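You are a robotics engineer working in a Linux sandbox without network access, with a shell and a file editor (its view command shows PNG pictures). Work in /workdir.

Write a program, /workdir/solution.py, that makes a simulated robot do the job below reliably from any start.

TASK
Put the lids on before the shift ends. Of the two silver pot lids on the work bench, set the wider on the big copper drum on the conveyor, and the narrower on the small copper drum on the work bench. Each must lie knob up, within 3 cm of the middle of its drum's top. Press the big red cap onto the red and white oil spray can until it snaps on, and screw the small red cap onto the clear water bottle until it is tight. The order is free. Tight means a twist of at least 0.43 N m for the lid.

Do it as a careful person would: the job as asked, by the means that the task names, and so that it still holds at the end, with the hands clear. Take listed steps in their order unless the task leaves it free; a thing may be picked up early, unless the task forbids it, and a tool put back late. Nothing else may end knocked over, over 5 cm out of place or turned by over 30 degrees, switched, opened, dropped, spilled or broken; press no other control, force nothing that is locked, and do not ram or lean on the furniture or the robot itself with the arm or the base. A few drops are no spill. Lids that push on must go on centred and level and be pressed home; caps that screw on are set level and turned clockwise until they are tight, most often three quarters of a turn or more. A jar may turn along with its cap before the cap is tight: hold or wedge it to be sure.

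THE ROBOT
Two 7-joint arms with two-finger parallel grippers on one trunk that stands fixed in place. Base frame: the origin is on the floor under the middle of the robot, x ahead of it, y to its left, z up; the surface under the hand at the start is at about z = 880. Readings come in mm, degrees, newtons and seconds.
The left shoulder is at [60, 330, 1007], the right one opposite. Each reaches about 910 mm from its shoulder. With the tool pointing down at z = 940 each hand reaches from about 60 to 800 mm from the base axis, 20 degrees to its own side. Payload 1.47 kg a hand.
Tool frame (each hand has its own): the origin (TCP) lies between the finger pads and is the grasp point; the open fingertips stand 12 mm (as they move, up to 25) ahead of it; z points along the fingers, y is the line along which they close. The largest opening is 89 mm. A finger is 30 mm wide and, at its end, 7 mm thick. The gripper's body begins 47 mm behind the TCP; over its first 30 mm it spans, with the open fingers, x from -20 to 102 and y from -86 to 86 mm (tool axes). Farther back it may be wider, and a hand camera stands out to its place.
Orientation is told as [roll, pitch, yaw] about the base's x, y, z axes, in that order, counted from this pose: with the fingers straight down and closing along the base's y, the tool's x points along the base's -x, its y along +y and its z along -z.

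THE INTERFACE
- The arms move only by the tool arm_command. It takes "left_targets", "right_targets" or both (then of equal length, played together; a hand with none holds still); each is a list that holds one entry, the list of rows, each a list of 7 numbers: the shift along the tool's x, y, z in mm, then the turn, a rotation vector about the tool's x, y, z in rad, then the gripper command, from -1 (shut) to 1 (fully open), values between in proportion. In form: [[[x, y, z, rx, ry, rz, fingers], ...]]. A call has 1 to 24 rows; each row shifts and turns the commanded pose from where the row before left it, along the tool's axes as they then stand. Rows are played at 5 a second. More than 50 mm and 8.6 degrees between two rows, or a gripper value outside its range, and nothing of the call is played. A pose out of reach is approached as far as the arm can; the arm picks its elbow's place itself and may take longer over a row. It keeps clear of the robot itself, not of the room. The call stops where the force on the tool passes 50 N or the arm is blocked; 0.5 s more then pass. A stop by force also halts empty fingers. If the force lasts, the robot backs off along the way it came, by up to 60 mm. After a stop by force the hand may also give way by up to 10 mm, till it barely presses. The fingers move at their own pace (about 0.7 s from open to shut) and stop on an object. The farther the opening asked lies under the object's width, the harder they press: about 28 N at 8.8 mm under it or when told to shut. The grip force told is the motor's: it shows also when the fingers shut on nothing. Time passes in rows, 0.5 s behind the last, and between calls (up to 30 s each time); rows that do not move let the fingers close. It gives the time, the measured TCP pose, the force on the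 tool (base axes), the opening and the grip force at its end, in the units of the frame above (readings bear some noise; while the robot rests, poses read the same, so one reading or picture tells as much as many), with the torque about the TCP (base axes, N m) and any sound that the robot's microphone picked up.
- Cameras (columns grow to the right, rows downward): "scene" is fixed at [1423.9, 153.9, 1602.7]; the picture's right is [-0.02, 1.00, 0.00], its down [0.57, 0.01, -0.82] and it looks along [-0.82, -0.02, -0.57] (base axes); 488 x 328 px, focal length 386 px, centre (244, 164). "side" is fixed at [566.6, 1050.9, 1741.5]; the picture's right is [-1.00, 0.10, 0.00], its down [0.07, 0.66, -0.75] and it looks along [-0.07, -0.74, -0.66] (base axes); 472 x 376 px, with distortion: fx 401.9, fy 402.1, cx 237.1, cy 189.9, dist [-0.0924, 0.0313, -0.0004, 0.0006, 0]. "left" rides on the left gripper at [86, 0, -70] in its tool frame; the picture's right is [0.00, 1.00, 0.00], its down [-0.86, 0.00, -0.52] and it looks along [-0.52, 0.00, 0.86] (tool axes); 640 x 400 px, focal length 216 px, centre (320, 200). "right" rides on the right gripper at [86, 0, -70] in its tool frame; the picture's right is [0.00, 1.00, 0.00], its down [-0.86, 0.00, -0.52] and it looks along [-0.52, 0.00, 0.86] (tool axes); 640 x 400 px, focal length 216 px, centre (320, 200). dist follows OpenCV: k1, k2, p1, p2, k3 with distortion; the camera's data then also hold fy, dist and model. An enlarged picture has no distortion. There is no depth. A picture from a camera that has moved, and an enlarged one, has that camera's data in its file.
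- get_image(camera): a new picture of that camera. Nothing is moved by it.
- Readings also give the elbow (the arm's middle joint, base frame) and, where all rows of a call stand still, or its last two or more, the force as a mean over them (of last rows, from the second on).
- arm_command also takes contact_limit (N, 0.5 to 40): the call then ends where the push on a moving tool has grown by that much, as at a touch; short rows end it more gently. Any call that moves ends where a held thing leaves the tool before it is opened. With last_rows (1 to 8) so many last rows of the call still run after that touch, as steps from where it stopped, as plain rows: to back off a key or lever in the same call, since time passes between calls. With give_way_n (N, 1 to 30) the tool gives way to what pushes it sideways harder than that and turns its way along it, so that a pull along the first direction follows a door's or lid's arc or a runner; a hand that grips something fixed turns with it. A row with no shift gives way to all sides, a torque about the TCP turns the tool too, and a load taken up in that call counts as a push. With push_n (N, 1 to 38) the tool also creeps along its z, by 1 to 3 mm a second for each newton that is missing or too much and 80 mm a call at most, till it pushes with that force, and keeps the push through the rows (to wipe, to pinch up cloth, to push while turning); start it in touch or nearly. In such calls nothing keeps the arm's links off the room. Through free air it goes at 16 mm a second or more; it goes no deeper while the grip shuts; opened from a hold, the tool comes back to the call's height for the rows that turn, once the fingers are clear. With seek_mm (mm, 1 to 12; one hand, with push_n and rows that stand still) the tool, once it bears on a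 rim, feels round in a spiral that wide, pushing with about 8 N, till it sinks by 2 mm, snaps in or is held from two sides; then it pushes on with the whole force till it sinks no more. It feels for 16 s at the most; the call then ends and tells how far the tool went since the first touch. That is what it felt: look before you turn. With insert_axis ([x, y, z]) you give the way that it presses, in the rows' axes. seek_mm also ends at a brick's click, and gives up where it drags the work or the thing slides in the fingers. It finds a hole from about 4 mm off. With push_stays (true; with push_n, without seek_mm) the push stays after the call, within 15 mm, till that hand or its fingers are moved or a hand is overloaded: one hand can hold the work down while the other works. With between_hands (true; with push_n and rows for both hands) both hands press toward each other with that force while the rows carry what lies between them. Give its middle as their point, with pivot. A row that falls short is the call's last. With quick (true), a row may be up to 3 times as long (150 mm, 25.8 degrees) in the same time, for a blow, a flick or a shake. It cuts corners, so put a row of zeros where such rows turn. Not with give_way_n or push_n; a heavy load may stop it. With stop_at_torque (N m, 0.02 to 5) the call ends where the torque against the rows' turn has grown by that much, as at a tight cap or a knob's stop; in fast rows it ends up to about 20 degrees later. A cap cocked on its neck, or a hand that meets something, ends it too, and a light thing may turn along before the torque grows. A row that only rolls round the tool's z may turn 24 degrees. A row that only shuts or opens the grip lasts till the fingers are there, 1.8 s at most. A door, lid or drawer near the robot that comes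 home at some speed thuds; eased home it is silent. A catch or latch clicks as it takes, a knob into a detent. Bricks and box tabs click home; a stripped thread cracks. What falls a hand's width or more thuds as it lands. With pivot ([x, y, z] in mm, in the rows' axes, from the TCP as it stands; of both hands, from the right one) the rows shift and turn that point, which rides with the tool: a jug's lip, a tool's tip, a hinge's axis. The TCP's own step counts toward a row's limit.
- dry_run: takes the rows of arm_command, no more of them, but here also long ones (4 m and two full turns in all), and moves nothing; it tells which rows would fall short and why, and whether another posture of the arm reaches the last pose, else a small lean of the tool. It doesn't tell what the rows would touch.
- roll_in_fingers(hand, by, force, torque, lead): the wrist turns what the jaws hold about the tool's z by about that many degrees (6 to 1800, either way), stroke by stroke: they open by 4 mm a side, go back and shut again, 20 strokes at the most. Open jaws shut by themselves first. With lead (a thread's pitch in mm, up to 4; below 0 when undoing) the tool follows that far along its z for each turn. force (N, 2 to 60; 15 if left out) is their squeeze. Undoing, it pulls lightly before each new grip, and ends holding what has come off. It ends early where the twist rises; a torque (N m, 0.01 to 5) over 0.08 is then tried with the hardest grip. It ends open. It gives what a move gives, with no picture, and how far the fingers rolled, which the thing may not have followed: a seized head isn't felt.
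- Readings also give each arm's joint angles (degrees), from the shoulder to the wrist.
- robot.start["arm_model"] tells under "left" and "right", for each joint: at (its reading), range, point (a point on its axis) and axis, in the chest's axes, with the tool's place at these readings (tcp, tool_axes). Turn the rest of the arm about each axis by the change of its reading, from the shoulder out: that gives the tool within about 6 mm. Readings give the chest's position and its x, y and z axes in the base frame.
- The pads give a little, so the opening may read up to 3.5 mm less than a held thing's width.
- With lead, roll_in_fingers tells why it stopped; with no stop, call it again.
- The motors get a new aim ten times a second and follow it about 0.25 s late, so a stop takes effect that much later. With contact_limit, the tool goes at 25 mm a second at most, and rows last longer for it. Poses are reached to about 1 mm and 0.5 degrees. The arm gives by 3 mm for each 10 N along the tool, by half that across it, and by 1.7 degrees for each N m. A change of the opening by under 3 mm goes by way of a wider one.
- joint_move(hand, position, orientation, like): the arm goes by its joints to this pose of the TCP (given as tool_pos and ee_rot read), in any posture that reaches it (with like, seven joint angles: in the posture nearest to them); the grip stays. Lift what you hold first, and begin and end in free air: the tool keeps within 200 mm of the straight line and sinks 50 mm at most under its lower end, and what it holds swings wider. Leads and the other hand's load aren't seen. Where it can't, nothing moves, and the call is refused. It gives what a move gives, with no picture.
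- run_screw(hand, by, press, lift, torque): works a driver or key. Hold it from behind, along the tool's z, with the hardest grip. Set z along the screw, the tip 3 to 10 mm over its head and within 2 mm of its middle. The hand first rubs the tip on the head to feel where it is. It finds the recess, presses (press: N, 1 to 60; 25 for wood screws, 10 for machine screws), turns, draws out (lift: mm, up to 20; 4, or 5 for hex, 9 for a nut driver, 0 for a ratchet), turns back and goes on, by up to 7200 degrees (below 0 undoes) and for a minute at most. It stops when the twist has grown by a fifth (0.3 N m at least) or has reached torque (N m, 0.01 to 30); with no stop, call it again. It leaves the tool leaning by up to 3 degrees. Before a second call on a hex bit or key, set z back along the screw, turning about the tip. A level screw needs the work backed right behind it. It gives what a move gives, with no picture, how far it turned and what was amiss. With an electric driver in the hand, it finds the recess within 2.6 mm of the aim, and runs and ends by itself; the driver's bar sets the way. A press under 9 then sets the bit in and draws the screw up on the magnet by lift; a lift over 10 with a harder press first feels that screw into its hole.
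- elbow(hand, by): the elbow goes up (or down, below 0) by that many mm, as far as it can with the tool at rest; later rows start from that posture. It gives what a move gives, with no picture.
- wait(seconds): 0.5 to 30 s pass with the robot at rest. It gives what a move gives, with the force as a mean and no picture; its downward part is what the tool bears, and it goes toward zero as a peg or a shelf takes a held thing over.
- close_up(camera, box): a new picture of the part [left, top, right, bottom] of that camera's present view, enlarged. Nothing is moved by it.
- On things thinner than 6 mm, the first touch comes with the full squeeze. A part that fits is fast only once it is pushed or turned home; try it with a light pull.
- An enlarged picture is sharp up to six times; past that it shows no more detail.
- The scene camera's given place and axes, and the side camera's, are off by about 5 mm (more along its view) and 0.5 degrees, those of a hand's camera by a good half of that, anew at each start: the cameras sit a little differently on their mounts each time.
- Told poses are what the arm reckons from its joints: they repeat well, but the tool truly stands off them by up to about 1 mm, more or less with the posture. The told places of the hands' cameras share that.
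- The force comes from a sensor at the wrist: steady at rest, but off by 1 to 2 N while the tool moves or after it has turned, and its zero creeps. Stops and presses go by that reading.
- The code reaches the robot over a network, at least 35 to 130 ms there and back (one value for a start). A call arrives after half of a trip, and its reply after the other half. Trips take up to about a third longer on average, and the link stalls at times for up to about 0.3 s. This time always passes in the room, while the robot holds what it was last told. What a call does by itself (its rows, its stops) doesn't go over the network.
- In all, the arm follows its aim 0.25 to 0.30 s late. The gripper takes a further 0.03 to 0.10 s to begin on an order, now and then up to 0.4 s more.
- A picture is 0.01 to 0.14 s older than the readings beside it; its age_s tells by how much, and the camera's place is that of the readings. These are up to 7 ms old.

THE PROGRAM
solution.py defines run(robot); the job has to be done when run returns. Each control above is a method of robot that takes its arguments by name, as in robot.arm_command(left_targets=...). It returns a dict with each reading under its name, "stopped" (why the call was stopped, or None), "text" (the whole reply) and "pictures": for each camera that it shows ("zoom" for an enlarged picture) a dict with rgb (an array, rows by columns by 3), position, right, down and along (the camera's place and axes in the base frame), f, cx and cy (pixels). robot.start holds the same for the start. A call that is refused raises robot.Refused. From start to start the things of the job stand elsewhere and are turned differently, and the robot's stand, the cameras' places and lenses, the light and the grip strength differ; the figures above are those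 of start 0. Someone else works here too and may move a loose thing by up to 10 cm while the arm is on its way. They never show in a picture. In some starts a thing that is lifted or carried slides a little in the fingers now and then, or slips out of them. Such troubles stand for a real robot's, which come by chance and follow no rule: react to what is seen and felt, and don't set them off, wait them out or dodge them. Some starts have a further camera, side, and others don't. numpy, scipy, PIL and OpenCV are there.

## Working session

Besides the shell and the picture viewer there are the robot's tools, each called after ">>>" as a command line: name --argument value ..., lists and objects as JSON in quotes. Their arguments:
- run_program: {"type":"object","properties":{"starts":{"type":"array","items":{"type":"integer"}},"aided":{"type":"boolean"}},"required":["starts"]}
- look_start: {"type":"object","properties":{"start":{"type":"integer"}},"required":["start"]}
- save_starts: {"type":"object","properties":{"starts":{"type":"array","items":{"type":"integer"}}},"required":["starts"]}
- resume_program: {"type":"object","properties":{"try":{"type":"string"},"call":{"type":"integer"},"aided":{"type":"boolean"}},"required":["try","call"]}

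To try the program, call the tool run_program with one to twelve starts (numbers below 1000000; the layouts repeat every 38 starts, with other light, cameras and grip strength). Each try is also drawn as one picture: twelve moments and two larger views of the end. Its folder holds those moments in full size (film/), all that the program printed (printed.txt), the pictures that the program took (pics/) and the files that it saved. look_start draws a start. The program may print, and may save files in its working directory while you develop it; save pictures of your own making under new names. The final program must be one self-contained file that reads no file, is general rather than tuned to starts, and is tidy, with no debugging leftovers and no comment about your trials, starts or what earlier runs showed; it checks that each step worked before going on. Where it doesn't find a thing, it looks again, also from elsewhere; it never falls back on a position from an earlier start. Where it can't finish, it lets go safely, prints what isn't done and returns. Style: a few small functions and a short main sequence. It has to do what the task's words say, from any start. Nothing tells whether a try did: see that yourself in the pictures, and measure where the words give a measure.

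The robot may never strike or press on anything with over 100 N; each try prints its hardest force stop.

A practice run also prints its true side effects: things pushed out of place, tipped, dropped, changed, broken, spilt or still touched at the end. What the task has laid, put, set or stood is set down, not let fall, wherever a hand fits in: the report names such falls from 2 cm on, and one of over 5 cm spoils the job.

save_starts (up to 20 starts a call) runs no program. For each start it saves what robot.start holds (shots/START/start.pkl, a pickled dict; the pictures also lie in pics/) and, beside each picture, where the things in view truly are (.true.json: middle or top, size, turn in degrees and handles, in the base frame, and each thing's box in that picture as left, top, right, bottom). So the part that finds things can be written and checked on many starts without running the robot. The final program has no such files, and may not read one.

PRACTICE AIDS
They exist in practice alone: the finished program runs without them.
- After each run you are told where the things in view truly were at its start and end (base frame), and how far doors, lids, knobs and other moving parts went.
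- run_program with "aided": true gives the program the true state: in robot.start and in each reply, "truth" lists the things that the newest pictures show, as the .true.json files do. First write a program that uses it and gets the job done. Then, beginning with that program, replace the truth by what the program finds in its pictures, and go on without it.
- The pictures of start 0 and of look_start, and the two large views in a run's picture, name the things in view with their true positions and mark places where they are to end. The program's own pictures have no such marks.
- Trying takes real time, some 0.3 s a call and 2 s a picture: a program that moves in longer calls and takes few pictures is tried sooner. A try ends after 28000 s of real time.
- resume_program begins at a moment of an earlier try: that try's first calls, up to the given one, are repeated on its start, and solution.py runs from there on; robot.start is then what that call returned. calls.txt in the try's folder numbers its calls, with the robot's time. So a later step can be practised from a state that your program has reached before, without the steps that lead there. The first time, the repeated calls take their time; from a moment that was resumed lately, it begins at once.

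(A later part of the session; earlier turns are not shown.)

```bash
cd /workdir/dev; cat src/3plan* src/4cell* src/5a* src/5b*
```

```text
# ---------------------------------------------------------------- planning

Stage = namedtuple('Stage', 'moves load touched')
Plan = namedtuple('Plan', 'score arm route work sweep blockers')


def trace(arm, joints, paths, groups, load, score):
    """Predict how the arm runs along paths of poses.

    Returns for each path the postures on the way, its least gap to each group of solids, and
    its new score: less for effort and for carrying a load high or over things, and minus
    infinity where the arm can't follow.
    """
    solids, starts = np.vstack(groups), np.cumsum([0] + [len(g) for g in groups[:-1]])
    least = np.full((len(paths), len(groups)), 1e3)
    cost, slack, postures = -score, np.full(len(paths), 25.0), [joints]
    for a, b in zip(paths.swapaxes(0, 1), paths.swapaxes(0, 1)[1:]):
        length = np.linalg.norm((b - a) / [28, 28, 28, 9, 9], axis=1)
        count = int(length.max()) + 1
        for part in np.arange(1, count + 1) / count:
            live, joints, poses = np.isfinite(cost), joints.copy(), a + part * (b - a)
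            joints[live], miss = arm.follow(joints[live], poses[live])
            body = arm.solids(joints[live], load)
            near = np.minimum.reduceat(gaps(body, solids).min(1), starts, axis=1)
            if load:
                own = gaps(body[:, -len(load.body):], body[:, :UPPER_ARM]).min((1, 2))
                near[:, -1] = np.minimum(near[:, -1], own)
            least[live] = np.minimum(least[live], near)
            lowest = np.where(body[..., 5] > 25, body[..., 2] - body[..., 5], 2e3).min(1)
            cost[live] += np.where((miss > 1) | (lowest < BENCH + 15), np.inf, 0)
            if load:
                over = (apart(poses[:, None], solids) < load.radius + solids[:, 4]).any(1)
                cost += (3 * over + (poses[:, 2] - BENCH) / 150) * length / count
            swing = np.abs(joints - postures[-1]).max(1)
            room = np.minimum(joints - arm.limits[0], arm.limits[1] - joints).min(1)
            slack = np.minimum(slack, room + 25 * (len(postures) < 3))
            cost += np.where((swing > 3 + 22 * length / count) | (slack < 8), np.inf, swing / 25)
            postures.append(joints)
        cost += length / 4
    return np.stack(postures, 1), least, -cost - (25 - slack) / 2


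def routes(arm, goals):
    """A random way from the present pose toward each goal: up, and over by way of a pose between."""
    count = len(goals)
    start = np.tile(arm.pose(), (count, 1))
    first, last = start.copy(), goals.copy()
    spread = RANDOM.choice([0, 0.3, 1], (count, 1))
    level = np.maximum(RANDOM.uniform(BENCH + 50, BENCH + 380, count), goals[:, 2] - 120)
    first[:, 2], last[:, 2] = np.maximum(first[:, 2], level), np.maximum(last[:, 2], level)
    for pose in first, last:
        inward = (arm.shoulder[:2] - pose[:, :2]) / arm.distance(pose)[:, None]
        rise = pose[:, 2] - (start if pose is first else goals)[:, 2]
        pose[:, :2] += inward * (rise * RANDOM.choice([0, 0.5, 1], count))[:, None]
    detour = RANDOM.normal(0, [70, 70, 50, 25, 0 if arm.load else 20], (count, 5))
    detour[:, 2] = np.abs(detour[:, 2])
    between = (first + last) / 2 + spread * detour
    between[:, 4] = np.minimum(between[:, 4], 95)
    return np.stack([start, first, between, last], 1)


def plan(arm, options, stages, movable, margin):
    """The best of several sequences of poses, with a route to its first pose; or None.

    The stages tell what the hand carries along a sequence, and what it may come up to.
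    Movable things may be in the way, at a price; the plan names them as its blockers.
    """
    if not options:
        return None
    things, other = arm.cell.standing(), arm.cell.other(arm)
    fixed = other.solids(other.reading('joint angles'))[0, 1::2] + [0, 0, 0, 0, 0, 12]
    groups = [thing.solids() for thing in things] + [np.vstack([POST, fixed])]
    joints = arm.reading('joint angles')
    at_start = np.array([gaps(arm.solids(joints, arm.load)[0], group).min() for group in groups])
    works = np.array(options)[np.arange(max(400, len(options))) % len(options)]
    paths = np.hstack([routes(arm, works[:, 0]), works])
    joints, done, sweeps = np.tile(joints, (len(paths), 1)), 0, []
    score, blocked = np.zeros(len(paths)), np.zeros((len(paths), len(groups)), bool)
    for moves, load, touched in [Stage(4, arm.load, ()), *stages]:
        postures, least, score = trace(arm, joints, paths[:, done:][:, :moves + 1], groups, load, score)
        least[(least > at_start - 1) & (done == 0) | [t in touched for t in things + [other]]] = 1e3
        blocked |= (least < margin + 5) & [t in movable for t in things + [other]]
        gap = np.where(blocked, 1e3, least).min(1)
        score += np.where(gap < margin, -np.inf, np.minimum(gap, 45))
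        joints, done = postures[:, -1], done + moves
        sweeps.append((postures, load))
    straight_wrist = np.maximum(40 - joints[:, 5], 0)
    score -= 150 * blocked.sum(1) + straight_wrist
    best = score.argmax()
    if not np.isfinite(score[best]):
        return None
    sweep = np.vstack([body for postures, load in sweeps for body in arm.solids(postures[best], load)])
    return Plan(score[best], arm, paths[best, 1:5], works[best], sweep,
                [thing for thing, hit in zip(things, blocked[best]) if hit])


def best_plan(arms, pitches, options, stages=(), movable=(), margins=(12, 3)):
    """The best plan for options(arm, pitch), with the earliest pitch that needs nothing moved."""
    for margin in margins:
        plans = []
        for pitch in pitches:
            plans += filter(None, [plan(arm, options(arm, pitch), stages, movable, margin)
                                   for arm in arms])
            if not all(way.blockers for way in plans):
                break
        if plans:
            return max(plans, key=lambda way: way.score)
    raise NoWay('there is no clear way for the hand')


# ---------------------------------------------------------------- the work cell

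class Cell:
    """The robot, and what is known of the things around it."""

    def __init__(self, robot):
        self.robot, self.now = robot, dict(robot.start)
        self.cameras = list(robot.start['pictures'])
        self.arms = [Arm(self, 'left'), Arm(self, 'right')]
        self.drums = [copper_drum('big drum', 120, 144), copper_drum('small drum', 100, 120)]
        self.lids = [pot_lid('wide lid', 87.5, (30, 22, 38)), pot_lid('narrow lid', 70, (90, 65, 40))]
        self.bottle, self.can = water_bottle(), spray_can()
        self.caps = {self.can: red_cap('big cap', [(32.4, 0), (31.8, 42), (30.8, 44.3)], 34),
                     self.bottle: red_cap('small cap', [(17, 0), (17, 19.2), (16, 21.1)], 26)}
        self.things = [*self.drums, *self.lids, self.bottle, self.can, *self.caps.values()]
        self.lookouts = cycle([(470, 230, 0), (360, 120, -70), (480, 420, 45), (330, 300, 0)])
        self.bench = []
        self.homes = {}

    def call(self, name, **arguments):
        try:
            reply = getattr(self.robot, name)(**arguments)
        except self.robot.Refused as refusal:
            raise Trouble(f'{name} was refused: {refusal}') from refusal
        self.now.update(reply)
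        self.can.closed |= 'snap' in reply['text'].partition('heard:')[2]
        return reply

    def other(self, arm):
        return self.arms[arm is self.arms[0]]

    def loose(self):
        """The things that are neither in a hand nor on a vessel."""
        taken = [arm.load for arm in self.arms] + [vessel.cap for vessel in self.caps]
        return [thing for thing in self.things if thing not in taken]

    def standing(self):
        return [thing for thing in self.loose() if thing.foot is not None]


# ---------------------------------------------------------------- pictures

class View:
    """A new picture from a camera, or of a box in its view."""

    def __init__(self, cell, camera, box=None):
        if box is None:
            self.picture = cell.call('get_image', camera=camera)['pictures'][camera]
        else:
            self.picture = cell.call('close_up', camera=camera, box=box)['pictures']['zoom']
        picture = self.picture
        self.size = np.array(picture['rgb'].shape[1::-1])
        self.eye = np.float32(picture['position'])
        self.axes = np.float32([picture['right'], picture['down'], picture['along']])
        self.focal = np.float32([picture['f'], picture.get('fy', picture['f'])])
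        self.centre = np.float32([picture['cx'] - 0.5, picture['cy'] - 0.5])
        self.colours = colour_maps(picture['rgb'])
        self.depth = self.depth_of(np.vstack(
            [arm.solids(arm.reading('joint angles'), arm.load, arm.reading('finger_gap'))[0]
             for arm in cell.arms])) + 1e4 * (box is not None)

    def pixels(self, points):
        local = (np.float32(points) - self.eye) @ self.axes.T
        flat = local[..., :2] / np.maximum(local[..., 2:], 0.01)
        if 'dist' in self.picture:
            k1, k2 = map(float, self.picture['dist'][:2])
            square = np.minimum((flat ** 2).sum(-1, keepdims=True), 2)
            flat *= 1 + k1 * square + k2 * square ** 2
        return flat * self.focal + self.centre

    def depth_of(self, solids):
        """How far each pixel sees before it meets one of the solids."""
        coarse = np.dstack(np.meshgrid(*[np.arange(1.5, n, 4) for n in self.size]))
        rays = np.insert((coarse - self.centre) / self.focal, 2, 1, axis=2) @ self.axes
        toward = solids[:, :3] - self.eye
        grazing = (toward ** 2).sum(1) - (np.hypot(solids[:, 3], solids[:, 4]) + solids[:, 5]) ** 2
        along = rays / np.linalg.norm(rays, axis=2, keepdims=True) @ toward[grazing > 0].T
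        depth = np.where(along > np.sqrt(grazing[grazing > 0]), along, 1e4).min(2)
        return cv2.resize(np.float32(depth), tuple(self.size), interpolation=cv2.INTER_NEAREST)

    def read(self, colour, points):
        """The colour map at points, and whether each of them is in sight."""
        pixels = self.pixels(points)
        in_sight = sample(self.depth, pixels) > np.linalg.norm(points - self.eye, axis=-1)
        return sample(self.colours[colour], pixels), in_sight


def sample(image, pixels):
    return cv2.remap(image, pixels, None, cv2.INTER_LINEAR)


def colour_maps(rgb):
    """How much each pixel has of each colour, whatever the exposure and the colour cast."""
    rgb = cv2.GaussianBlur(np.float32(rgb), None, 0.8)
    some = rgb[::8, ::8].reshape(-1, 3) + 5
    cast = np.clip(np.median(some / some.mean(1, keepdims=True), axis=0), 0.9, 1.1)
    r, g, b = cv2.split(rgb / cast)
    return {'red': np.maximum(r - g - 2 * np.maximum(g - b, 0), 0) / (r + 40),
            'copper': np.clip((r - g) / (r + 15), 0.05, 0.25),
            'teal': cv2.dilate(np.maximum((np.minimum(g, b) - r) / (g + 30), 0.1), None),
            'white': np.log(np.minimum(r, np.minimum(g, b)) + 15),
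            'any': rgb / 255}


def outline(eye, feet, angles, profile):
    """Points on the outline of a round body as the eye sees it, for each place of its foot.

    The profile lists (radius, height); the angles count from the side that faces the eye.
    """
    angles, profile = np.radians(np.float32(angles)), np.float32(profile)
    profile = np.broadcast_to(profile, (len(angles), *profile.shape[-2:]))
    toward = np.float32(eye - feet)[:, None]
    nearer = np.linalg.norm(toward[..., :2], axis=2) * np.cos(angles)
    spread = np.arctan2(profile[..., 0] - nearer[..., None], toward[..., 2:] - profile[..., 1])
    radius, height = profile[np.arange(len(angles)), spread.argmax(2)].transpose(2, 0, 1)
    turn = angles + np.arctan2(toward[..., 1], toward[..., 0])
    return feet[:, None] + np.dstack([radius * np.cos(turn), radius * np.sin(turn), height])


def likeness(thing, views, feet):
    """How well the views show the thing's marks, from 0 to 1, for each place of its foot."""
    scores = []
    for mark in thing.marks:
        total, seen = 0, 0.6
        for view in views:
            inner, here = view.read(mark.colour, outline(view.eye, feet, mark.angles, mark.inner))
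            outer, there = view.read(mark.colour, outline(view.eye, feet, mark.angles, mark.outer))
            total += (here * there * np.clip((inner - outer) / mark.contrast, -0.5, 1)).mean(1)
            seen += (here * there).mean(1)
        scores.append(np.maximum(total / seen, 0))
    return np.prod(scores, axis=0) ** (1 / len(scores))


def clearness(view, colour, inner, outer):
    """How much a view differs between rows of inner and of outer points, from 0 to 1."""
    (inner, here), (outer, there) = view.read(colour, inner), view.read(colour, outer)
    contrast = np.linalg.norm(np.atleast_3d(inner - outer), axis=2)
    return (here * there * contrast / (contrast + 0.15)).mean(1)


def standing_match(thing, view, feet, width):
    """How clearly a view shows a thing's edges, for each place of its foot."""
    def beside(edge, step):
        return outline(view.eye, feet, around(edge.arc, 72), np.add(edge.profile, [step, 0]))

    return np.mean([clearness(view, edge.colour, beside(edge, -width), beside(edge, width))
                    for edge in thing.edges], axis=0)


def lying_match(axis, cap, view, feet, width):
    """How clearly a view shows a cap on its side, its axis in this heading, for each place."""
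    turn, sight = np.radians(around(180, 48)), feet.mean(0) - view.eye
    ring = np.c_[np.cos(turn), np.sin(turn)]
    rims = np.vstack([np.insert(cap.radius * ring, 0, end * cap.height, 1) for end in (-0.5, 0.5)])
    rims = Rotation.from_euler('z', axis, degrees=True).apply(rims) + cap.radius * UP
    outward = ring @ null_space([sight]).T
    edge = feet[:, None] + rims[np.argmax(outward @ rims.T / ((sight + rims) @ sight), axis=1)]
    return clearness(view, 'any', edge - width * outward, edge + width * outward)


def lattice(centre, reach, step):
    """Points round a centre, step apart, as far as reach along each axis."""
    axes = [np.arange(-(r // step), r // step + 1) * step for r in reach]
    return np.float32(np.stack(np.meshgrid(*axes), -1).reshape(-1, 3) + centre)


def fit(match, thing, view, foot, reach):
    """The place within reach of foot where a thing matches a view best, and how well."""
    pixel = np.linalg.norm(foot + thing.rim * UP - view.eye) / view.focal[0]
    reach, step = np.array(reach, float), max(reach) / 9
    while step > 0.04:
        feet = lattice(foot, reach, step)
        scores = match(thing, view, feet, max(0.7 * step, 1.3 * pixel))
        foot, reach, step = feet[scores.argmax()], 1.7 * step * (reach > 0), step / 3
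    return np.float64(foot), scores.max()


# ---------------------------------------------------------------- finding things

WORK_AREA = [580, 100, 0], [450, 800, 0]
SEEN = 0.33


def locate(cell, thing, views, feet):
    """The one of these places at which the views show a thing best, and how well they do."""
    feet, free = feet * [1, 1, 0] + BENCH * UP, True
    for other in cell.standing():
        if other in cell.drums and thing not in cell.drums:
            feet[apart(feet, other.foot) < other.radius, 2] += other.height
        elif cell.things.index(other) < cell.things.index(thing):
            free &= apart(feet, other.foot) > 0.8 * (other.radius + thing.radius)
    scores = likeness(thing, views, np.float32(feet)) * free
    best = scores.argmax()
    weights = (apart(feet, feet[best]) < 25) * np.maximum(scores - 0.7 * scores[best], 1e-9)
    return np.r_[np.average(feet[:, :2], 0, weights), feet[best, 2]], scores[best]


def aligned_view(cell, camera):
    """A view in which a fixed camera's place is corrected by where it sees the known things."""
    view = View(cell, camera)
    if camera not in ('left', 'right'):
        shifts = lattice([0, 0, 0], [36, 36, 0], 4)
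        match = sum(likeness(t, [view], shifts + np.float32(t.foot)) for t in cell.standing())
        view.eye -= shifts[np.argmax(match - np.linalg.norm(shifts, axis=1) / 500)]
    return view


def survey(cell, more_views=()):
    """Follow the things that have moved, with more views anywhere; return those not seen."""
    views, unseen = [*more_views, *[aligned_view(cell, camera) for camera in cell.cameras]], []
    for thing in cell.loose() if more_views else cell.standing():
        stayed = 0
        if thing.foot is not None:
            _, stayed = locate(cell, thing, views, lattice(thing.foot, [10, 10, 0], 5))
        area = WORK_AREA if more_views else (thing.foot, [130, 130, 0])
        foot, moved = locate(cell, thing, views, lattice(*area, 10))
        if moved > max(SEEN, 1.5 * stayed):
            thing.foot = foot
        elif stayed < SEEN / 2:
            unseen.append(thing)
            if thing.foot is None and moved > 0.6 * SEEN:
                thing.foot = foot
    return unseen


def look_around(cell):
    """Survey the work area from one lookout after another, till all things are seen."""
    for x, y, heading in islice(cell.lookouts, 3):
        views = []
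        for arm in cell.arms:
            with suppress(Trouble):
                go(arm, np.array([x, y * arm.sign, arm.ready[2], heading * arm.sign, 90]))
            views.append(View(cell, arm.side))
            retire(arm)
            views.append(View(cell, arm.side))
        unseen = survey(cell, views[::2])
        for vessel, cap in cell.caps.items():
            if vessel not in unseen and not vessel.closed:
                seats = lattice(vessel.point(vessel.seat), [15, 15, 0], 5)
                vessel.cap = cap if likeness(cap, views, seats).max() > 0.45 else None
        if all(thing.foot is not None and thing not in unseen for thing in cell.loose()):
            break
    cell.bench = cell.bench or [t.foot for t in cell.standing() if t is not cell.drums[0]]


def close_view(arm, thing, foot, reach):
    """An enlarged view from the hand's camera of a thing that stands within reach of foot."""
    view, corners = View(arm.cell, arm.side), lattice(foot, [reach, reach, 0], reach)
    pixels = view.pixels(np.hstack([outline(view.eye, corners, around(180, 12), edge.profile)
                                    for edge in thing.edges]))
    box = np.clip([pixels.min((0, 1)), pixels.max((0, 1))], 0, view.size).astype(int)
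    if (box[1] - box[0]).min() < 20:
        raise Trouble(f'the {thing.name} is out of sight')
    return View(arm.cell, arm.side, box.ravel().tolist())


def close_fit(arm, thing, foot, reach, rise=14):
    """Where near foot the hand's camera sees a thing stand, and where that camera is."""
    view = close_view(arm, thing, foot, reach)
    foot, score = fit(standing_match, thing, view, foot, [reach, reach, rise])
    if score < (0.3 if arm.load else 0.35):
        raise Trouble(f'the {thing.name} is not where it should be')
    return foot, view.eye


def measure(arm, thing):
    """Take the place of a standing thing from a close look at it."""
    top, rise = (thing.cap, thing.seat - 1) if thing.cap else (thing, 0)
    foot, eye = close_fit(arm, top, thing.point(rise), 26)
    sight = foot + top.rim * UP - eye
    thing.foot = foot - rise * UP + sight * (thing.foot[2] + rise - foot[2]) / sight[2]


def in_hand(arm):
    """Where the foot of the held cap is seen, and the slope of the line of sight to its rim."""
    arm.cell.call('wait', seconds=0.5)
    cap = arm.load
    foot, eye = close_fit(arm, cap, arm.pose()[:3] - cap.grip.height * UP, 18)
    sight = outline(eye, foot[None], [0], cap.edges[0].profile)[0, 0] - eye
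    return foot, sight / sight[2]


def attitude(arm, cap):
    """Find a cap that may have tumbled.

    Returns the heading of its axis if it lies on its side, and whether its top is a dark hollow.
    """
    view = close_view(arm, cap, cap.foot, 35)
    matches = {None: standing_match, **{a: partial(lying_match, a) for a in range(0, 180, 9)}}
    fits = {axis: fit(match, cap, view, cap.foot, [27, 27, 10]) for axis, match in matches.items()}
    axis = max(fits, key=lambda axis: fits[axis][1] + 0.08 * (axis is None))
    foot, score = fits[axis]
    if score < 0.35:
        raise Trouble(f'the {cap.name} is not where it should be')
    cap.foot = np.r_[foot[:2], cap.foot[2]]
    top = outline(view.eye, foot[None], around(180, 24), [(0.75 * cap.radius, cap.height)])
    wall = outline(view.eye, foot[None], around(50, 24), [(cap.radius, cap.height / 2)])
    top, wall = [np.median(view.read('any', points)[0][..., 0]) for points in (top, wall)]
    return axis, top < 1.12 * wall
```

```bash
cd /workdir/dev; cat src/6steps* src/7main* log.py x_drop.py
```

```text
# ---------------------------------------------------------------- handling

ANY_WAY = 12, 3, -10, -40  # margins for moves that must be made, if need be close by things


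def grasps(arm, point, pitch):
    """The poses of a pitch in which the hand could take hold at a point."""
    turns = range(-135, 136, 15) if pitch > 60 else range(-100, 101, 10)
    return [shifted(np.r_[point, arm.bearing(point) + turn, pitch], back=6 * (pitch < 50))
            for turn in turns]


def go(arm, pose):
    """Take the hand to a pose; where no clear way is found, first back along its trail."""
    search = partial(best_plan, [arm], [pose[4]], lambda *_: [[pose]])
    for earlier in arm.trail[:-4:-1]:
        with suppress(NoWay):
            return arm.take_route(search().route)
        arm.move(earlier, 5, contact_limit=6)
    return arm.take_route(search(margins=ANY_WAY).route)


def retire(arm):
    """Let go, and take the arm to its ready pose and posture."""
    if arm.opening < WIDE_OPEN:
        arm.open()
    arm.back_out()
    if np.abs(arm.pose() - arm.ready).max() > 10:
        with suppress(NoWay):
            go(arm, arm.ready)
        with suppress(Trouble):
            arm.take_posture([0, -13, -13, 76, -3, 117, 81], arm.ready)
    arm.trail = []


def approach(cell, arms, thing, pitches, options, later=()):
    """Clear the way and bring a hand to the first pose of one of options(arm, pitch).

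    Returns the arm and the poses, shifted to where the thing is seen from there.
    """
    stages = [Stage(2, cell.arms[0].load or cell.arms[1].load, [thing]), *later]
    idle = all(arm.opening == WIDE_OPEN for arm in cell.arms)
    movable = [vessel for vessel in cell.caps if idle and vessel is not thing]
    for _ in range(7):
        way = best_plan(arms, pitches, options, stages, movable)
        if way.blockers:
            spots = free_spots(cell, way.blockers[0], way.sweep)
            movable.remove(way.blockers[0])
            if spots:
                retire(way.arm)
                relocate(cell, way.blockers[0], spots)
            continue
        arms, before = [way.arm], {t: t.foot for t in cell.standing()}
        way.arm.take_route(way.route)
        survey(cell)
        if thing.grip and thing.upright and thing.foot is before[thing]:
            measure(way.arm, thing)
        if all(apart(t.foot, foot) < 14 for t, foot in before.items()):
            return way.arm, list(way.work + np.r_[thing.foot - before[thing], 0, 0])
    raise Trouble(f'the hand does not get to the {thing.name}')


def take(cell, thing, onward, onto=None):
    """Take hold of a thing so that the hand can go on through one of onward(arm, grasp)."""
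    def options(arm, pitch):
        return [way_in(grasp) + poses for grasp in grasps(arm, thing.point(thing.grip.height), pitch)
                for poses in onward(arm, grasp)]

    later = [Stage(1, thing, [thing]), Stage(3, thing, [thing, onto]), Stage(2, None, [thing])]
    arm, poses = approach(cell, cell.arms, thing, thing.grip.pitches, options, later)
    arm.reach_in(poses[:3])
    arm.squeeze(thing)
    arm.load, arm.way_out[-1] = thing, shifted(poses[2], 60)
    return arm, poses[3:]


def carry(arm, onto, options):
    """Bring the load to a thing.  If there is no way, it will be taken at another pitch."""
    load = arm.load
    arm.back_out()
    try:
        return approach(arm.cell, [arm], onto, [round(arm.pose()[4])], options)[1]
    except NoWay:
        load.grip = load.grip._replace(pitches=np.roll(load.grip.pitches, -1))
        raise


def set_down(arm, pose):
    """Lower the load from over the pose till it stands, let go of it and look where it is."""
    thing = arm.load
    arm.way_out = [arm.pose()]
    if not any(abs(arm.touch_down(pose)) < slack for slack in (6, 6, 18)):
        raise Trouble(f'the {thing.name} finds no footing')
    arm.open()
    thing.foot = pose[:3] - thing.grip.height * UP
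    arm.way_out = way_in(pose)[:2]
    arm.back_out()
    if thing.upright:
        measure(arm, thing)


def free_spots(cell, thing, sweep=(), suits=None):
    """Spots among the things on the bench where a thing stands clear of them and of the sweep."""
    places = [(other, other.foot) for other in cell.standing()] + list(cell.homes.items())
    solids = np.vstack([*sweep, *[other.solids(at) for other, at in places if other is not thing]])
    solids = solids[solids[:, 2] < BENCH + thing.height + 130]
    spots = RANDOM.dirichlet([0.3] * len(cell.bench), 500) @ cell.bench * [1, 1, 0] + BENCH * UP
    room = np.minimum([gaps(thing.solids(spot), solids).min() for spot in spots], 70)
    order = np.argsort(apart(spots, thing.foot) / 12 - room)
    chosen = []
    for spot in spots[order][room[order] > 25]:
        if all(apart(spot, other) > 35 for other in chosen) and (not suits or suits(spot)):
            chosen.append(spot)
    return chosen[:8]


def relocate(cell, thing, spots):
    """Carry a thing low over the bench to one of the spots, without turning it."""
    def onward(arm, grasp):
        ends = [grasp + np.r_[spot - thing.foot, 0, 0] for spot in spots]
        return [[shifted(pose, rise) for pose in (grasp, (grasp + end) / 2 + detour, end)]
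                + way_in(end)[::-1] for end in ends for rise in (22, 85)
                for detour in RANDOM.normal(0, [70, 70, 0, 0, 0], (8 // len(ends), 5))]

    arm, poses = take(cell, thing, onward)
    cell.homes.setdefault(thing, thing.foot)
    arm.way_out = []
    arm.travel(poses[:3], 20)
    set_down(arm, poses[3])
    retire(arm)


def put_down(arm, pitch):
    """Set the load down on a free spot of the bench, with the hand at this pitch."""
    def options(arm, pitch):
        return [down_and_away(pose) for spot in spots
                for pose in grasps(arm, spot + arm.load.grip.height * UP, pitch)]

    arm.back_out()
    spots = free_spots(arm.cell, arm.load)
    way = best_plan([arm], [pitch], options, [Stage(2, arm.load, ())], margins=ANY_WAY)
    arm.take_route(way.route)
    set_down(arm, way.work[1])


# ---------------------------------------------------------------- the caps

def ways_down(arm, pitch, point):
    """The ways for the hand to look at a point from beside and then come straight down to it."""
    return [[shifted(pose, 60, 60), shifted(pose, 50), pose] for pose in grasps(arm, point, pitch)]


def tip_over(cell, cap, heading):
    """Unless a cap stands mouth down, give it a quarter turn, onward if it has had one.

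    Takes and returns the heading in which its closed end is thought to point.
    """
    def options(arm, pitch):
        poses = grasps(arm, cap.point(cap.grip.height), pitch)
        if axis is not None:
            ahead = heading + (axis - heading + 90) % 180 - 90
            poses = [np.r_[poses[0][:3], ahead + turn, pitch] for turn in (-360, 0, 360)]
        return [way_in(pose) for pose in poses]

    axis = None
    way = best_plan(cell.arms, cap.grip.pitches, options)
    way.arm.take_route(way.route)
    axis, hollow = attitude(way.arm, cap)
    retire(way.arm)
    cap.upright = axis is None and not hollow
    if not cap.upright:
        arm, poses = approach(cell, cell.arms, cap, [90], options)
        arm.reach_in(poses)
        arm.squeeze(cap)
        arm.load = cap
        put_down(arm, 18)
        heading = arm.pose()[3]
        retire(arm)
    return heading


def set_cap(cell, vessel):
    """Take a vessel's cap and lower it onto its seat; return the arm, which still holds it."""
    cap = cell.caps[vessel]

    def options(arm, pitch):
        return ways_down(arm, pitch, vessel.point(vessel.seat + cap.grip.height))

    def onward(arm, grasp):
        over = min((poses[1] for poses in options(arm, grasp[4])), key=lambda p: abs(p[3] - grasp[3]))
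        between = np.r_[(grasp[:2] + 2 * over[:2]) / 3, over[2:]]
        return [[shifted(grasp, 70), between, over]]

    heading = RANDOM.uniform(-180, 180)
    for _ in range(5):
        if not cap.upright:
            heading = tip_over(cell, cap, heading)
    arm, _ = take(cell, cap, onward, vessel)
    cap.upright = False
    misread = in_hand(arm)[0][2] - cap.foot[2]
    poses = carry(arm, vessel, options)
    arm.way_out = poses[:2]
    feel_for_seat(arm, vessel, vessel.point(vessel.seat + misread), poses[2][3:])
    return arm


def feel_for_seat(arm, vessel, seat, angles):
    """Lower a cap toward its seat, and correct the aim after each touch until it slips on."""
    threaded = vessel is arm.cell.bottle
    shift, lift = seat - in_hand(arm)[0], 0
    for attempt in range(15):
        pose, hover = np.r_[arm.pose()[:3] + shift, angles], shifted(arm.pose(), lift)
        arm.travel([hover])
        arm.move(np.r_[pose[:2], hover[2], angles], 12)
        arm.touch_down(pose)
        seen, slope = in_hand(arm)
        shift, lift = seat - seen, 5
        if shift[2] > 7:
            break
        if shift[2] > -7 and (threaded or apart(seat, seen) < 3):
            return
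        if threaded:
            on_mouth = seen + slope * (vessel.point(vessel.height) - seen)[2]
            neck, _ = close_fit(arm, vessel, vessel.foot, 12, rise=0)
            shift[:2] = RANDOM.normal(neck - on_mouth, min(attempt / 8, 1))[:2]
    raise Trouble(f'the {arm.load.name} does not slip onto the {vessel.name}')


def leave_cap(arm, vessel):
    """Let go of a cap that sits on its vessel, and look whether it has stayed there."""
    arm.open()
    vessel.cap = arm.cell.caps[vessel]
    vessel.cap.foot = None
    arm.back_out()
    measure(arm, vessel)


def press_cap(arm, force):
    arm.move(shifted(arm.pose(), -40), 2, contact_limit=force)
    arm.move(shifted(arm.pose(), 1))


def close_can(cell):
    """Press the big cap on; where it sits on the can but has not snapped, with the fingertips."""
    def options(arm, pitch):
        return [way_in(pose) for pose in grasps(arm, can.point(can.height + 40), pitch)]

    can = cell.can
    if can.cap:
        arm, poses = approach(cell, cell.arms, can, (90, 72), options)
        arm.open(20)
        arm.reach_in(poses)
        press_cap(arm, 35)
    else:
        arm = set_cap(cell, can)
        press_cap(arm, 18)
        leave_cap(arm, can)
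    if not can.closed:
        raise Trouble('the big cap has not snapped on')


def stand_up(cell, prop):
    """Take a bottle that leans on the shoulder of one arm by its neck, and set it upright."""
    arm, bottle = cell.other(prop), cell.bottle
    neck = bottle.foot + (prop.shoulder - bottle.foot) * [0.2, 0.2, 0]
    options = partial(ways_down, point=neck + bottle.seat * UP)
    way = best_plan([arm], [55], options, [Stage(2, None, [bottle])], margins=ANY_WAY)
    arm.take_route(way.route)
    neck, _ = close_fit(arm, bottle, neck, 26, rise=0)
    pose = np.r_[neck + bottle.seat * UP, way.work[0, 3:]]
    arm.open(60)
    arm.reach_in([shifted(pose, 50), pose])
    arm.squeeze(cell.caps[bottle])
    upright = pose + [68, 0, 4, 0, -20]
    arm.travel([shifted(pose, 15), shifted(upright, 15)], 5)
    arm.touch_down(upright)
    bottle.foot, arm.way_out = np.r_[upright[:2], BENCH], [shifted(upright, 45, 25)]


def holders(cell, spot, spare=0):
    """The arms that can hold the bottle at a spot while the other one reaches its cap."""
    return [arm for arm in cell.arms
            if arm.distance(spot) < 905 - 3 * spare and cell.other(arm).distance(spot) < 555 - spare]


def hold_bottle(cell):
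    """Hold the bottle from the side, where both arms reach it; return the arm that is free."""
    def options(arm, pitch):
        return [way_in(pose) for pose in grasps(arm, bottle.point(bottle.grip.height), pitch)]

    bottle = cell.bottle
    arm, poses = approach(cell, holders(cell, bottle.foot), bottle, bottle.grip.pitches, options)
    arm.reach_in(poses)
    arm.squeeze(bottle)
    return cell.other(arm)


def screw_cap(arm, bottle):
    """Turn the cap till it is tight.  Seen from opposite sides, the camera's errors cancel."""
    def options(arm, pitch):
        poses = grasps(arm, bottle.point(bottle.seat + bottle.cap.grip.height - 2), pitch)
        return [[shifted(pose, 50) + [0, 0, 0, turn, 0], shifted(pose, 50), pose]
                for pose in poses[4:-4] for turn in (-180, 180)]

    _, poses = approach(arm.cell, [arm], bottle, [90], options)
    first = bottle.foot
    arm.move(poses[1])
    measure(arm, bottle)
    arm.reach_in([np.r_[(first + bottle.foot)[:2] / 2, pose[2:]] for pose in poses[1:]])
    arm.squeeze(bottle.cap)
    for _ in range(2):
        reply = arm.cell.call('roll_in_fingers', hand=arm.side, by=720, lead=3, torque=0.6)
        if reply['stopped']:
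            break
    if 'torque asked' not in (reply['stopped'] or ''):
        raise Trouble(f"the small cap has not become tight ({reply['stopped']})")
    bottle.closed, bottle.grip = True, Grip(bottle.cap.grip.width, 244, (90, 65, 40))


def close_bottle(cell):
    bottle = cell.bottle
    if not holders(cell, bottle.point(0), 2):
        relocate(cell, bottle, free_spots(cell, bottle, suits=partial(holders, cell, spare=30)))
    if not bottle.cap:
        arm = set_cap(cell, bottle)
        leave_cap(arm, bottle)
        retire(arm)
    screw_cap(hold_bottle(cell), bottle)


# ---------------------------------------------------------------- the pot lids

def lies_on(lid, drum):
    return drum.closed and np.linalg.norm(lid.foot - drum.point(drum.height)) < 22


def lay_lid(cell, lid, drum):
    def options(arm, pitch):
        top = drum.point(drum.height + lid.grip.height)
        short = np.clip(arm.distance(top) - 885, 0, 15)
        return [down_and_away(shifted(pose, back=short)) for pose in grasps(arm, top, pitch)
                if arm.distance(top) < 750 or abs(pose[3] - arm.bearing(top)) < 1]

    def onward(arm, grasp):
        ends = min(options(arm, grasp[4]), key=lambda poses: abs(poses[0][3] - grasp[3]))
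        return [[shifted(grasp, max(ends[0][2] - grasp[2], 0), 40), *ends]]

    drum.closed = False
    arm, _ = take(cell, lid, onward, drum)
    set_down(arm, carry(arm, drum, options)[1])
    drum.closed = True
    measure(arm, drum)
    if not lies_on(lid, drum):
        raise Trouble(f'the {lid.name} lies off the middle of the {drum.name}')


def misplaced(cell):
    """The things that were moved aside and are not back yet."""
    return [thing for thing, home in cell.homes.items()
            if thing.foot is None or apart(thing.foot, home) > 30]


def put_back(cell):
    thing = misplaced(cell)[-1]
    relocate(cell, thing, [cell.homes[thing]])
    if thing not in misplaced(cell):
        del cell.homes[thing]


# ---------------------------------------------------------------- the job

TRIES = 6
TIDY_UP = 'put back what was moved aside'


def pending(cell):
    """The steps that are still to be done, by name."""
    steps = {}
    for arm in cell.arms:
        if cell.bottle.foot is not None and arm.distance(cell.bottle.foot) < 130:
            steps['stand the bottle up'] = partial(stand_up, prop=arm)
    if not cell.can.closed:
        steps['press the big cap onto the spray can'] = close_can
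    if not cell.bottle.closed:
        steps['screw the small cap onto the bottle'] = close_bottle
    for lid, drum in zip(cell.lids, cell.drums):
        if not lies_on(lid, drum):
            steps[f'lay the {lid.name} on the {drum.name}'] = partial(lay_lid, lid=lid, drum=drum)
    if misplaced(cell):
        steps[TIDY_UP] = put_back
    return steps


def clear_hands(cell):
    """Set down what a hand still holds, and take both out of the way, the upper one first."""
    for arm in sorted(cell.arms, key=lambda arm: -arm.pose()[2]):
        if arm.load:
            put_down(arm, arm.pose()[4])
        retire(arm)


def give_up(cell):
    """Lower what a hand still holds till it rests on something, and let go."""
    for arm in cell.arms:
        with suppress(Trouble):
            if arm.load:
                arm.move(shifted(arm.pose(), BENCH - arm.pose()[2]), 3, contact_limit=3)
            retire(arm)


def run(robot):
    cell, tries, unsure = Cell(robot), Counter(), True
    for _ in range(7 * TRIES):
        try:
            clear_hands(cell)
            if unsure or survey(cell):
                look_around(cell)
            names = [name for name in pending(cell) if tries[name] < TRIES]
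            if not names:
                break
            name = min(names, key=lambda name: (name == TIDY_UP, tries[name] // 2))
            tries[name] += 1
            pending(cell)[name](cell)
            unsure = False
        except Trouble as trouble:
            print(f'Looking again, as {trouble}.')
            unsure = True
    else:
        give_up(cell)
    for name in pending(cell):
        print(f'Not done: {name}.')


# ---- logging and recording (development only)
import pickle,time as _time,traceback as _tb
_print=print; _lf=open('log.txt','w')
def print(*a,**k):
    _print(*a,file=_lf,flush=True)
    if str(a[0]).startswith('Not'): _print(*a)
np.set_printoptions(precision=1,suppress=True,linewidth=220)
_N={'metal lid':'wide lid','small pot lid':'narrow lid','drum small top':'small drum','second copper drum top':'big drum','penetrating oil can':'spray can','rinse water bottle':'bottle'}
_T={}; _tilt={}; _n=[0]
def _absorb(r):
    for t in r.get('truth') or []:
        n=_N.get(t['name']) or (t['name']=='lid' and ('big cap' if max(t['size'])>55 else 'small cap'))
        if n in _T and np.linalg.norm(_T[n][:2]-t.get('centre',t.get('top'))[:2])>15 and abs(_T[n][2]-880)<2 and t.get('foot_top_z',[880])[0]<882: print('  TRULY shifted',n,_T[n],t.get('centre',t.get('top')),'tilt',t.get('tilt'))
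        if n: _T[n]=np.r_[t.get('centre',t.get('top'))[:2],880 if 'drum' in n else t['foot_top_z'][0]]; _tilt[n]=t.get('tilt',0)
_call=Cell.call; _rec=[]
def _logged(self,name,**a):
    _n[0]+=1; r=_call(self,name,**a)
    if not _T: _absorb(self.robot.start)
    if name in('get_image','close_up'):
        _absorb(r)
        p=dict(r['pictures']['zoom' if name=='close_up' else a['camera']]); p['rgb']=cv2.imencode('.png',p['rgb'])[1]
        _rec.append(dict(cam=a['camera'],zoom=name=='close_up',pic=p,tag=getattr(self,'tag',''),truth=r.get('truth'),T=dict(_T),
            now={k:v for k,v in self.now.items() if k not in('pictures','truth','text')},
            arms={m.side:(m.opening,m.load and m.load.name) for m in self.arms},feet={t.name:t.foot for t in self.loose()}))
    elif name!='wait':
        h=a.get('hand') or ('left' if 'left_targets' in a else 'right'); arm=self.arms[h=='right']
        extra=[l for l in r['text'].split('\n') if not l.startswith(('left_','right_','chest','time_s','stopped')) and 'joints allow' not in l and l!=r['stopped']]
        print(f"  #{_n[0]} [{r['time_s']:.0f}] {name[:3]} {h[0]} {arm.pose()} F{np.round(r.get(h+'_mean force',r[h+'_contact_force']),1)} Mz{r[h+'_ft_torque'][2]} gap {r[h+'_finger_gap']} q{np.round(r[h+'_joint angles']).astype(int)}",a.get('contact_limit',''),(r['stopped'] or '').replace('the force on the tool changed by as much','TOUCH')[:90],extra or '')
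    return r
Cell.call=_logged
def _wrap(name,after=None,tag=None):
    f=globals()[name]
    def g(*a,**k):
        cell=a[0] if isinstance(a[0],Cell) else getattr(a[0],'cell',None)
        if tag: cell.tag=tag(*a)
        if not after: print('==',name,*[getattr(x,'name',getattr(x,'side','')) for x in (*a,*k.values())])
        else: old={t:t.foot for t in cell.things}
        r=f(*a,**k)
        if after: after(r,old,*a)
        return r
    globals()[name]=g
def _errs(cell): return ' '.join(f"{t.name}:{'None' if t.foot is None else round(np.linalg.norm(t.foot-_T[t.name])) if t.name in _T else t.foot.round()}"+(f' TILT{_tilt[t.name]}' if (_tilt.get(t.name) or 0)>3 else '') for t in cell.loose())
_wrap('plan',lambda w,o,arm,options,stages,movable,margin,*a:print('  plan',arm.side,[t.name for g in stages[:1] for t in g.touched],'pitch',options[0][0][4],'margin',margin,w and (round(w.score),[b.name for b in w.blockers])))
_wrap('survey',lambda r,o,cell,*a:print('  survey @%d'%len(_rec),_errs(cell),*[f'UNSEEN {t.name}' for t in r],*[f'MOVED {t.name} {t.foot-o[t]}' for t in cell.standing() if t.foot is not o[t] and o[t] is not None]),lambda *a:'survey')
_wrap('look_around',lambda r,o,cell,*a:print('  around @%d'%len(_rec),_errs(cell)),lambda *a:'around')
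_wrap('measure',lambda r,o,arm,t:print('  measure',t.name,t.foot,'err',t.foot-_T.get(t.name,t.foot)),lambda arm,t:'measure '+(t.cap or t).name)
_wrap('in_hand',lambda r,o,arm:print('  in hand',(r[0]-arm.pose()[:3])@arm.frame()[:3,:3]),lambda arm:'held '+arm.load.name)
_wrap('attitude',lambda r,o,arm,t:print('  attitude @%d'%(len(_rec)-1),t.name,r,'err',t.foot-_T.get(t.name,t.foot),'tilt',_tilt.get(t.name)),lambda arm,t:'attitude '+t.name); _att=attitude
_cf,_ft,_who=close_fit,fit,[0,0]
def close_fit(arm,thing,*a,**k): _who[:]=arm,thing.name; arm.cell.tag='neck bottle' if k else arm.cell.tag; return _cf(arm,thing,*a,**k)
def fit(match,thing,view,foot,reach):
    r=_ft(match,thing,view,foot,reach)
    if reach[0]==27: return r
    arm,n=_who; _rec[-1]['fit']=(foot,reach[0],r[0],r[1])
    print('  fit @%d'%(len(_rec)-1),arm.side,arm.cell.tag,'score %.2f'%r[1],'raw err',(r[0]-_T.get(n,r[0]))@arm.frame()[:3,:3],'tilt',_tilt.get(n)); return r
for _f in 'close_can close_bottle lay_lid put_back relocate put_down tip_over stand_up hold_bottle screw_cap'.split(): _wrap(_f)
_run=run
def run(robot):
    t=_time.time()
    if NOSIDE and int(robot.start['pictures']['scene']['position'][0]*10)%2: robot.start['pictures'].pop('side',None); print('  no side')
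    try: _run(robot)
    finally:
        s=dict(robot.start); pickle.dump((s,_rec),open('rec.pkl','wb')); print('real',round(_time.time()-t))
NOSIDE=True

_play=Arm.play; _rng=np.random.default_rng(); _left={}
def _dropping(self,rows,**o):
    n=self.load and self.load.name
    if n in DROP and not o:
        k=_left.setdefault(n,int(_rng.integers(4,34))); _left[n]-=len(rows)
        if 0<=k<len(rows):
            R=[[*map(float,r),-1. if i<k else 1.] for i,r in enumerate(rows[:k+2])]
            self.cell.call('arm_command',**{self.side+'_targets':[R]}); print('Looking: INJECTED drop of',n,self.pose()[:3].round())
            rows=np.zeros((2,6))
    return _play(self,rows,**o)
Arm.play=_dropping
```

```bash
cd /workdir; ls -d */ | head; cat dev/lg.sh; ls -d */024* 2>/dev/null; cd dev; ./lg.sh 024_start135 "no footing" 22 2 | cut -c1-210 | head -70
```

```text
__pycache__/
dev/
pics/
runs/
shots/
start0/
#!/bin/bash
# lg.sh run pattern before after
grep -v -e '  plan ' /workdir/runs/$1/log.txt | sed -e 's/  */ /g' -e 's/q\[[^]]*\]//' -e 's/ as was asked; the commanded pose now lies on the row//' -e 's/stopped in row//' -e 's/ (.* hand)//' | cut -c1-200 | grep -E -B${3:-0} -A${4:-0} -e "$2"
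runs/024_start127
runs/024_start129
runs/024_start130
runs/024_start134
runs/024_start135
runs/024_start136
 #1151 [1606] arm r [ 430.6 -425.1 1279.5 -69.9 90.1] F[ 0.1 -2. 0.7] Mz0.0 gap 88.9  
 #1152 [1608] arm r [ 378.8 -429.9 1280.8 -94.9 89.8] F[-0.3 -0.8 0.4] Mz0.0 gap 88.9  
 #1153 [1608] joi r [ 380. -430.5 1279.4 -94.9 89.8] F[-0.1 -0.8 0.3] Mz-0.01 gap 88.9  
 survey @492 big drum:6 small drum:7 wide lid:5 narrow lid:29 bottle:2 spray can:1 big cap:277 TILT180 UNSEEN big cap
 around @492 big drum:6 small drum:7 wide lid:5 narrow lid:29 bottle:2 spray can:1 big cap:277 TILT180 small cap:559
== put_back 
== relocate bottle 
 #1159 [1618] arm r [ 441.7 -333.3 1305. 1. 61.4] F[ 1.2 -0.5 0.5] Mz0.04 gap 88.9  
 #1160 [1623] arm r [ 457.5 -273.2 1140.5 101.1 5.8] F[ 4.5 3.3 -2.6] Mz0.77 gap 88.9  
 survey @496 big drum:6 small drum:7 wide lid:5 narrow lid:29 bottle:2 spray can:1 big cap:277 TILT180 small cap:559 UNSEEN big cap
 fit @497 right measure bottle score 0.40 raw err [ 8.4 -0. -15. ] tilt 0
 measure bottle [ 440.5 -189.2 880. ] err [ 0.5 -3.2 0. ]
 #1167 [1626] arm r [ 458.1 -277.9 1139.2 101. 5.8] F[ 4.4 3.3 -2.6] Mz0.75 gap 88.9  
 #1168 [1627] arm r [ 458. -279. 1010.5 101.1 6.1] F[ 4.7 3.4 -2.3] Mz0.8 gap 88.9  
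 #1169 [1631] arm r [ 442.5 -195.6 1010.5 100.7 6.2] F[ 0.1 0. -0.2] Mz0.01 gap 88.9  4 
 #1170 [1633] arm r [ 442.5 -195.6 1010.8 100.9 5.8] F[-0.8 -0.9 0.2] Mz0.01 gap 69.9  
 #1171 [1634] arm r [ 441.8 -194.8 1031.3 100.9 6.2] F[ 0. 1. -4.1] Mz0.03 gap 69.9  
 #1172 [1636] arm r [ 391.3 -289.1 1032. 100.7 6. ] F[ 0.5 0. -6.7] Mz0.06 gap 69.7  
 #1173 [1638] arm r [ 411.6 -365.1 1031.7 101.2 5.8] F[ 0.1 0.2 -6.7] Mz0.02 gap 69.7  
 #1174 [1639] arm r [ 411.9 -365.5 1031.2 101.2 5.9] F[ 0. 0.1 -5. ] Mz0.0 gap 69.7  3  3: TOUCH' 
 #1175 [1640] arm r [ 411.9 -365.4 1031.3 101.2 6. ] F[-0.3 0.1 -4.8] Mz0.01 gap 69.7  3  2: TOUCH' 
 #1176 [1641] arm r [ 412.3 -365.7 1031.4 101.1 5.9] F[-0.1 0.6 -4.7] Mz0.03 gap 69.7  3  2: TOUCH' 
Looking again, as the bottle finds no footing.
== put_down right 
 #1177 [1643] arm r [ 417.3 -354.8 1031.3 91.3 6.1] F[-0.2 -1.2 1.5] Mz-0.02 gap 69.7  
--
 #1238 [1734] arm r [ 370.2 -284.2 1282.4 -16.4 81.9] F[-4.3 -5.8 3.3] Mz0.14 gap 88.9  
 #1239 [1737] arm r [ 380.8 -429.6 1280.1 -94.7 89.9] F[-5.1 -4.3 2.5] Mz-0.01 gap 88.9  
 #1240 [1738] joi r [ 380.2 -430.1 1280. -95.1 89.9] F[-5.3 -4.4 2.2] Mz0.0 gap 88.9  
 survey @524 big drum:6 small drum:7 wide lid:5 narrow lid:29 bottle:3 spray can:1 big cap:277 TILT180 UNSEEN big cap
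 around @524 big drum:6 small drum:7 wide lid:5 narrow lid:29 bottle:3 spray can:1 big cap:277 TILT180
== put_back 
== relocate bottle 
 #1246 [1746] arm r [ 449.6 -324.5 1222.7 -105.5 35.3] F[-5.3 -0.6 3. ] Mz0.59 gap 88.9  
 #1247 [1748] arm r [ 448.8 -240.3 1140.4 -100. 6.2] F[-5.4 1.3 3.2] Mz0.82 gap 88.9  
 survey @528 big drum:6 small drum:7 wide lid:5 narrow lid:29 bottle:3 spray can:1 big cap:277 TILT180 UNSEEN big cap
 fit @529 right measure small cap score 0.60 raw err [-0.5 0.4 -7.2] tilt 0
 measure bottle [ 434.8 -320.3 880. ] err [0.8 6.7 0. ]
 #1254 [1751] arm r [ 450.7 -230.7 1139.8 -99.9 5.8] F[-5.5 1.2 3.2] Mz0.82 gap 88.9  
 #1255 [1752] arm r [ 450.9 -229.7 1009.9 -99.9 6.1] F[-5.5 1.5 2.9] Mz0.82 gap 88.9  
 #1256 [1756] arm r [ 436.4 -314.8 1009.4 -100. 5.7] F[-0.3 0.1 0.3] Mz0.04 gap 88.9  4 
 #1257 [1758] arm r [ 436.6 -314.6 1009.7 -100. 5.6] F[0.3 0.4 0.2] Mz0.03 gap 69.2  
 #1258 [1760] arm r [ 435.3 -314.1 1032.9 -99.8 6.3] F[-0.1 0.4 -0.6] Mz0.0 gap 69.2  
 #1259 [1761] arm r [ 425.9 -348.3 1032.8 -100. 6.3] F[1.2 2.5 4.1] Mz-0.01 gap 69.2  
 #1260 [1762] arm r [ 412.6 -341.6 1033.1 -100.1 5.9] F[ 2.8 -1.3 5.5] Mz0.01 gap 69.2  
 #1261 [1763] arm r [ 412.8 -341.2 1033. -100.1 5.9] F[ 0.4 -1.3 -4.2] Mz-0.01 gap 69.2  3  3: TOUCH' 
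 #1262 [1764] arm r [ 412.6 -340.5 1033. -100. 6. ] F[ 0. -0.3 -4.8] Mz0.02 gap 68.9  3  3: TOUCH' 
 #1263 [1765] arm r [ 412.6 -340.6 1033. -100. 6. ] F[-0.2 -0.2 -4.5] Mz0.02 gap 68.9  3  2: TOUCH' 
Looking again, as the bottle finds no footing.
== put_down right 
 #1264 [1766] arm r [ 412.5 -339.4 1044.6 -100. 6. ] F[ 0. -0.1 -6.8] Mz-0.01 gap 68.9  
```

```bash
cd /workdir/dev; ./lg.sh 024_start135 "^==|Looking|TRULY" | cut -c1-150 | head -60; ./lg.sh 024_start135 "== relocate bottle" 0 22 | head -26 | cut -c1-180
```

```text
== close_can 
--
Looking: INJECTED drop of big cap [ 302. -70. 1105.]
--
Looking again, as the big cap is not in the fingers.
--
== close_can 
== tip_over big cap 
Looking again, as there is no clear way for the hand.
--
== close_bottle 
--
Looking: INJECTED drop of small cap [ 423. -321. 1194.]
--
Looking again, as the small cap is not in the fingers.
--
== close_bottle 
== tip_over small cap 
--
== relocate bottle 
--
 TRULY shifted bottle [ 414. -347. 880.] [441.0, -185.0, 1001.0] tilt 0
--
== put_down right 
--
== tip_over small cap 
--
 TRULY shifted small cap [ 481. -332. 880.] [563.0, -275.0, 897.0] tilt 90
--
== put_down right 
--
== tip_over small cap 
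--
 TRULY shifted small cap [ 563. -275. 880.] [580.0, -278.0, 891.0] tilt 0
--
Looking again, as the small cap is not in the fingers.
--
== lay_lid wide lid big drum
--
== lay_lid narrow lid small drum
--
== close_can 
== tip_over big cap 
Looking again, as there is no clear way for the hand.
--
== close_can 
== tip_over big cap 
Looking again, as there is no clear way for the hand.
--
== close_bottle 
== tip_over small cap 
--
== hold_bottle 
== relocate spray can 
Looking again, as there is no clear way for the hand.
--
== close_bottle 
== hold_bottle 
== relocate spray can 
Looking again, as there is no clear way for the hand.
== relocate bottle 
 #270 [382] arm r [ 407.4 -453.9 1281.9 -22.9 95.1] F[ 0.4 -2.3 1.1] Mz-0.03 gap 88.4  
 #271 [386] arm r [ 353.7 -421.2 1167.7 67.7 5.8] F[ 5.1 4.4 -1.6] Mz0.46 gap 88.4  
 #272 [387] arm r [ 379.1 -429.2 1140.1 67.7 6.4] F[ 4.6 5. -1.7] Mz0.36 gap 88.4  
 survey @118 big drum:6 small drum:2 wide lid:2 narrow lid:4 bottle:2 spray can:1 big cap:198 small cap:2 TILT180 UNSEEN big cap
 fit @119 right measure bottle score 0.47 raw err [-7.9 -0.3 0.3] tilt 0
 measure bottle [ 410.3 -355. 880. ] err [-3.7 -8. 0. ]
 #279 [389] arm r [ 375.9 -439.1 1139.9 67.1 6. ] F[ 5. 4.8 -1.7] Mz0.42 gap 88.4  
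 #280 [391] arm r [ 374.8 -439. 1009.6 67.7 5.8] F[ 5.2 4.6 -1.8] Mz0.46 gap 88.4  
 #281 [395] arm r [ 407.8 -360.5 1009.8 67.7 6. ] F[-0.4 -0.2 -0.2] Mz-0.04 gap 88.4  4 
 #282 [397] arm r [ 407.3 -360.5 1010.2 67.3 6. ] F[ 1.3 -0.4 0. ] Mz-0.11 gap 70.7  
 #283 [398] arm r [ 408.2 -359.9 1095.7 68. 6.4] F[-0.1 0.1 -6.8] Mz-0.03 gap 70.7  
 #284 [399] arm r [ 406. -344. 1094.9 67.4 5.8] F[-0.5 -0.3 -7.1] Mz-0.04 gap 70.7  
 #285 [401] arm r [ 434.9 -197.8 1094.7 67.6 6. ] F[-0.3 -0.5 -6.8] Mz-0.02 gap 70.7  
 #286 [404] arm r [ 436. -198.6 1029.3 67.6 6. ] F[-0.1 -0.1 -6.8] Mz0.01 gap 70.7  4 
 #287 [408] arm r [ 436.3 -199.1 1010.6 67.5 5.9] F[-0.1 0.1 -5.2] Mz-0.04 gap 70.7  3  12: TOUCH 
 #288 [409] arm r [ 436.3 -199.1 1010.7 67.5 5.9] F[-0.1 -0.1 -1.2] Mz0.01 gap 88.9  
 #289 [410] arm r [ 402.6 -276.3 1010.2 67.8 5.9] F[-0.1 0.4 -0.1] Mz-0.04 gap 88.9  
 #290 [412] arm r [ 403.6 -277.4 1140. 67.8 6.3] F[ 0. -0.2 0.2] Mz-0.01 gap 88.9  
 TRULY shifted bottle [ 414. -347. 880.] [441.0, -185.0, 1001.0] tilt 0
 fit @121 right measure bottle score 0.53 raw err [-6.7 -0.2 0.2] tilt 0
 measure bottle [ 437.8 -192.5 880. ] err [-3.2 -7.5 0. ]
 #293 [414] arm r [ 403.8 -277.8 1159.7 67.9 6.2] F[ 0.2 -0.2 0. ] Mz0.02 gap 88.9  
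--
== relocate bottle 
 #1159 [1618] arm r [ 441.7 -333.3 1305. 1. 61.4] F[ 1.2 -0.5 0.5] Mz0.04 gap 88.9  
```

```bash
cd /workdir/runs; grep -l "no footing" */log.txt; grep -c "== relocate bottle" */log.txt | grep -v ":0"; tail -25 024_start135/printed.txt | cut -c1-220
```

```text
019_start111/log.txt
024_start135/log.txt
Not done: press the big cap onto the spray can.
Not done: screw the small cap onto the bottle.
```

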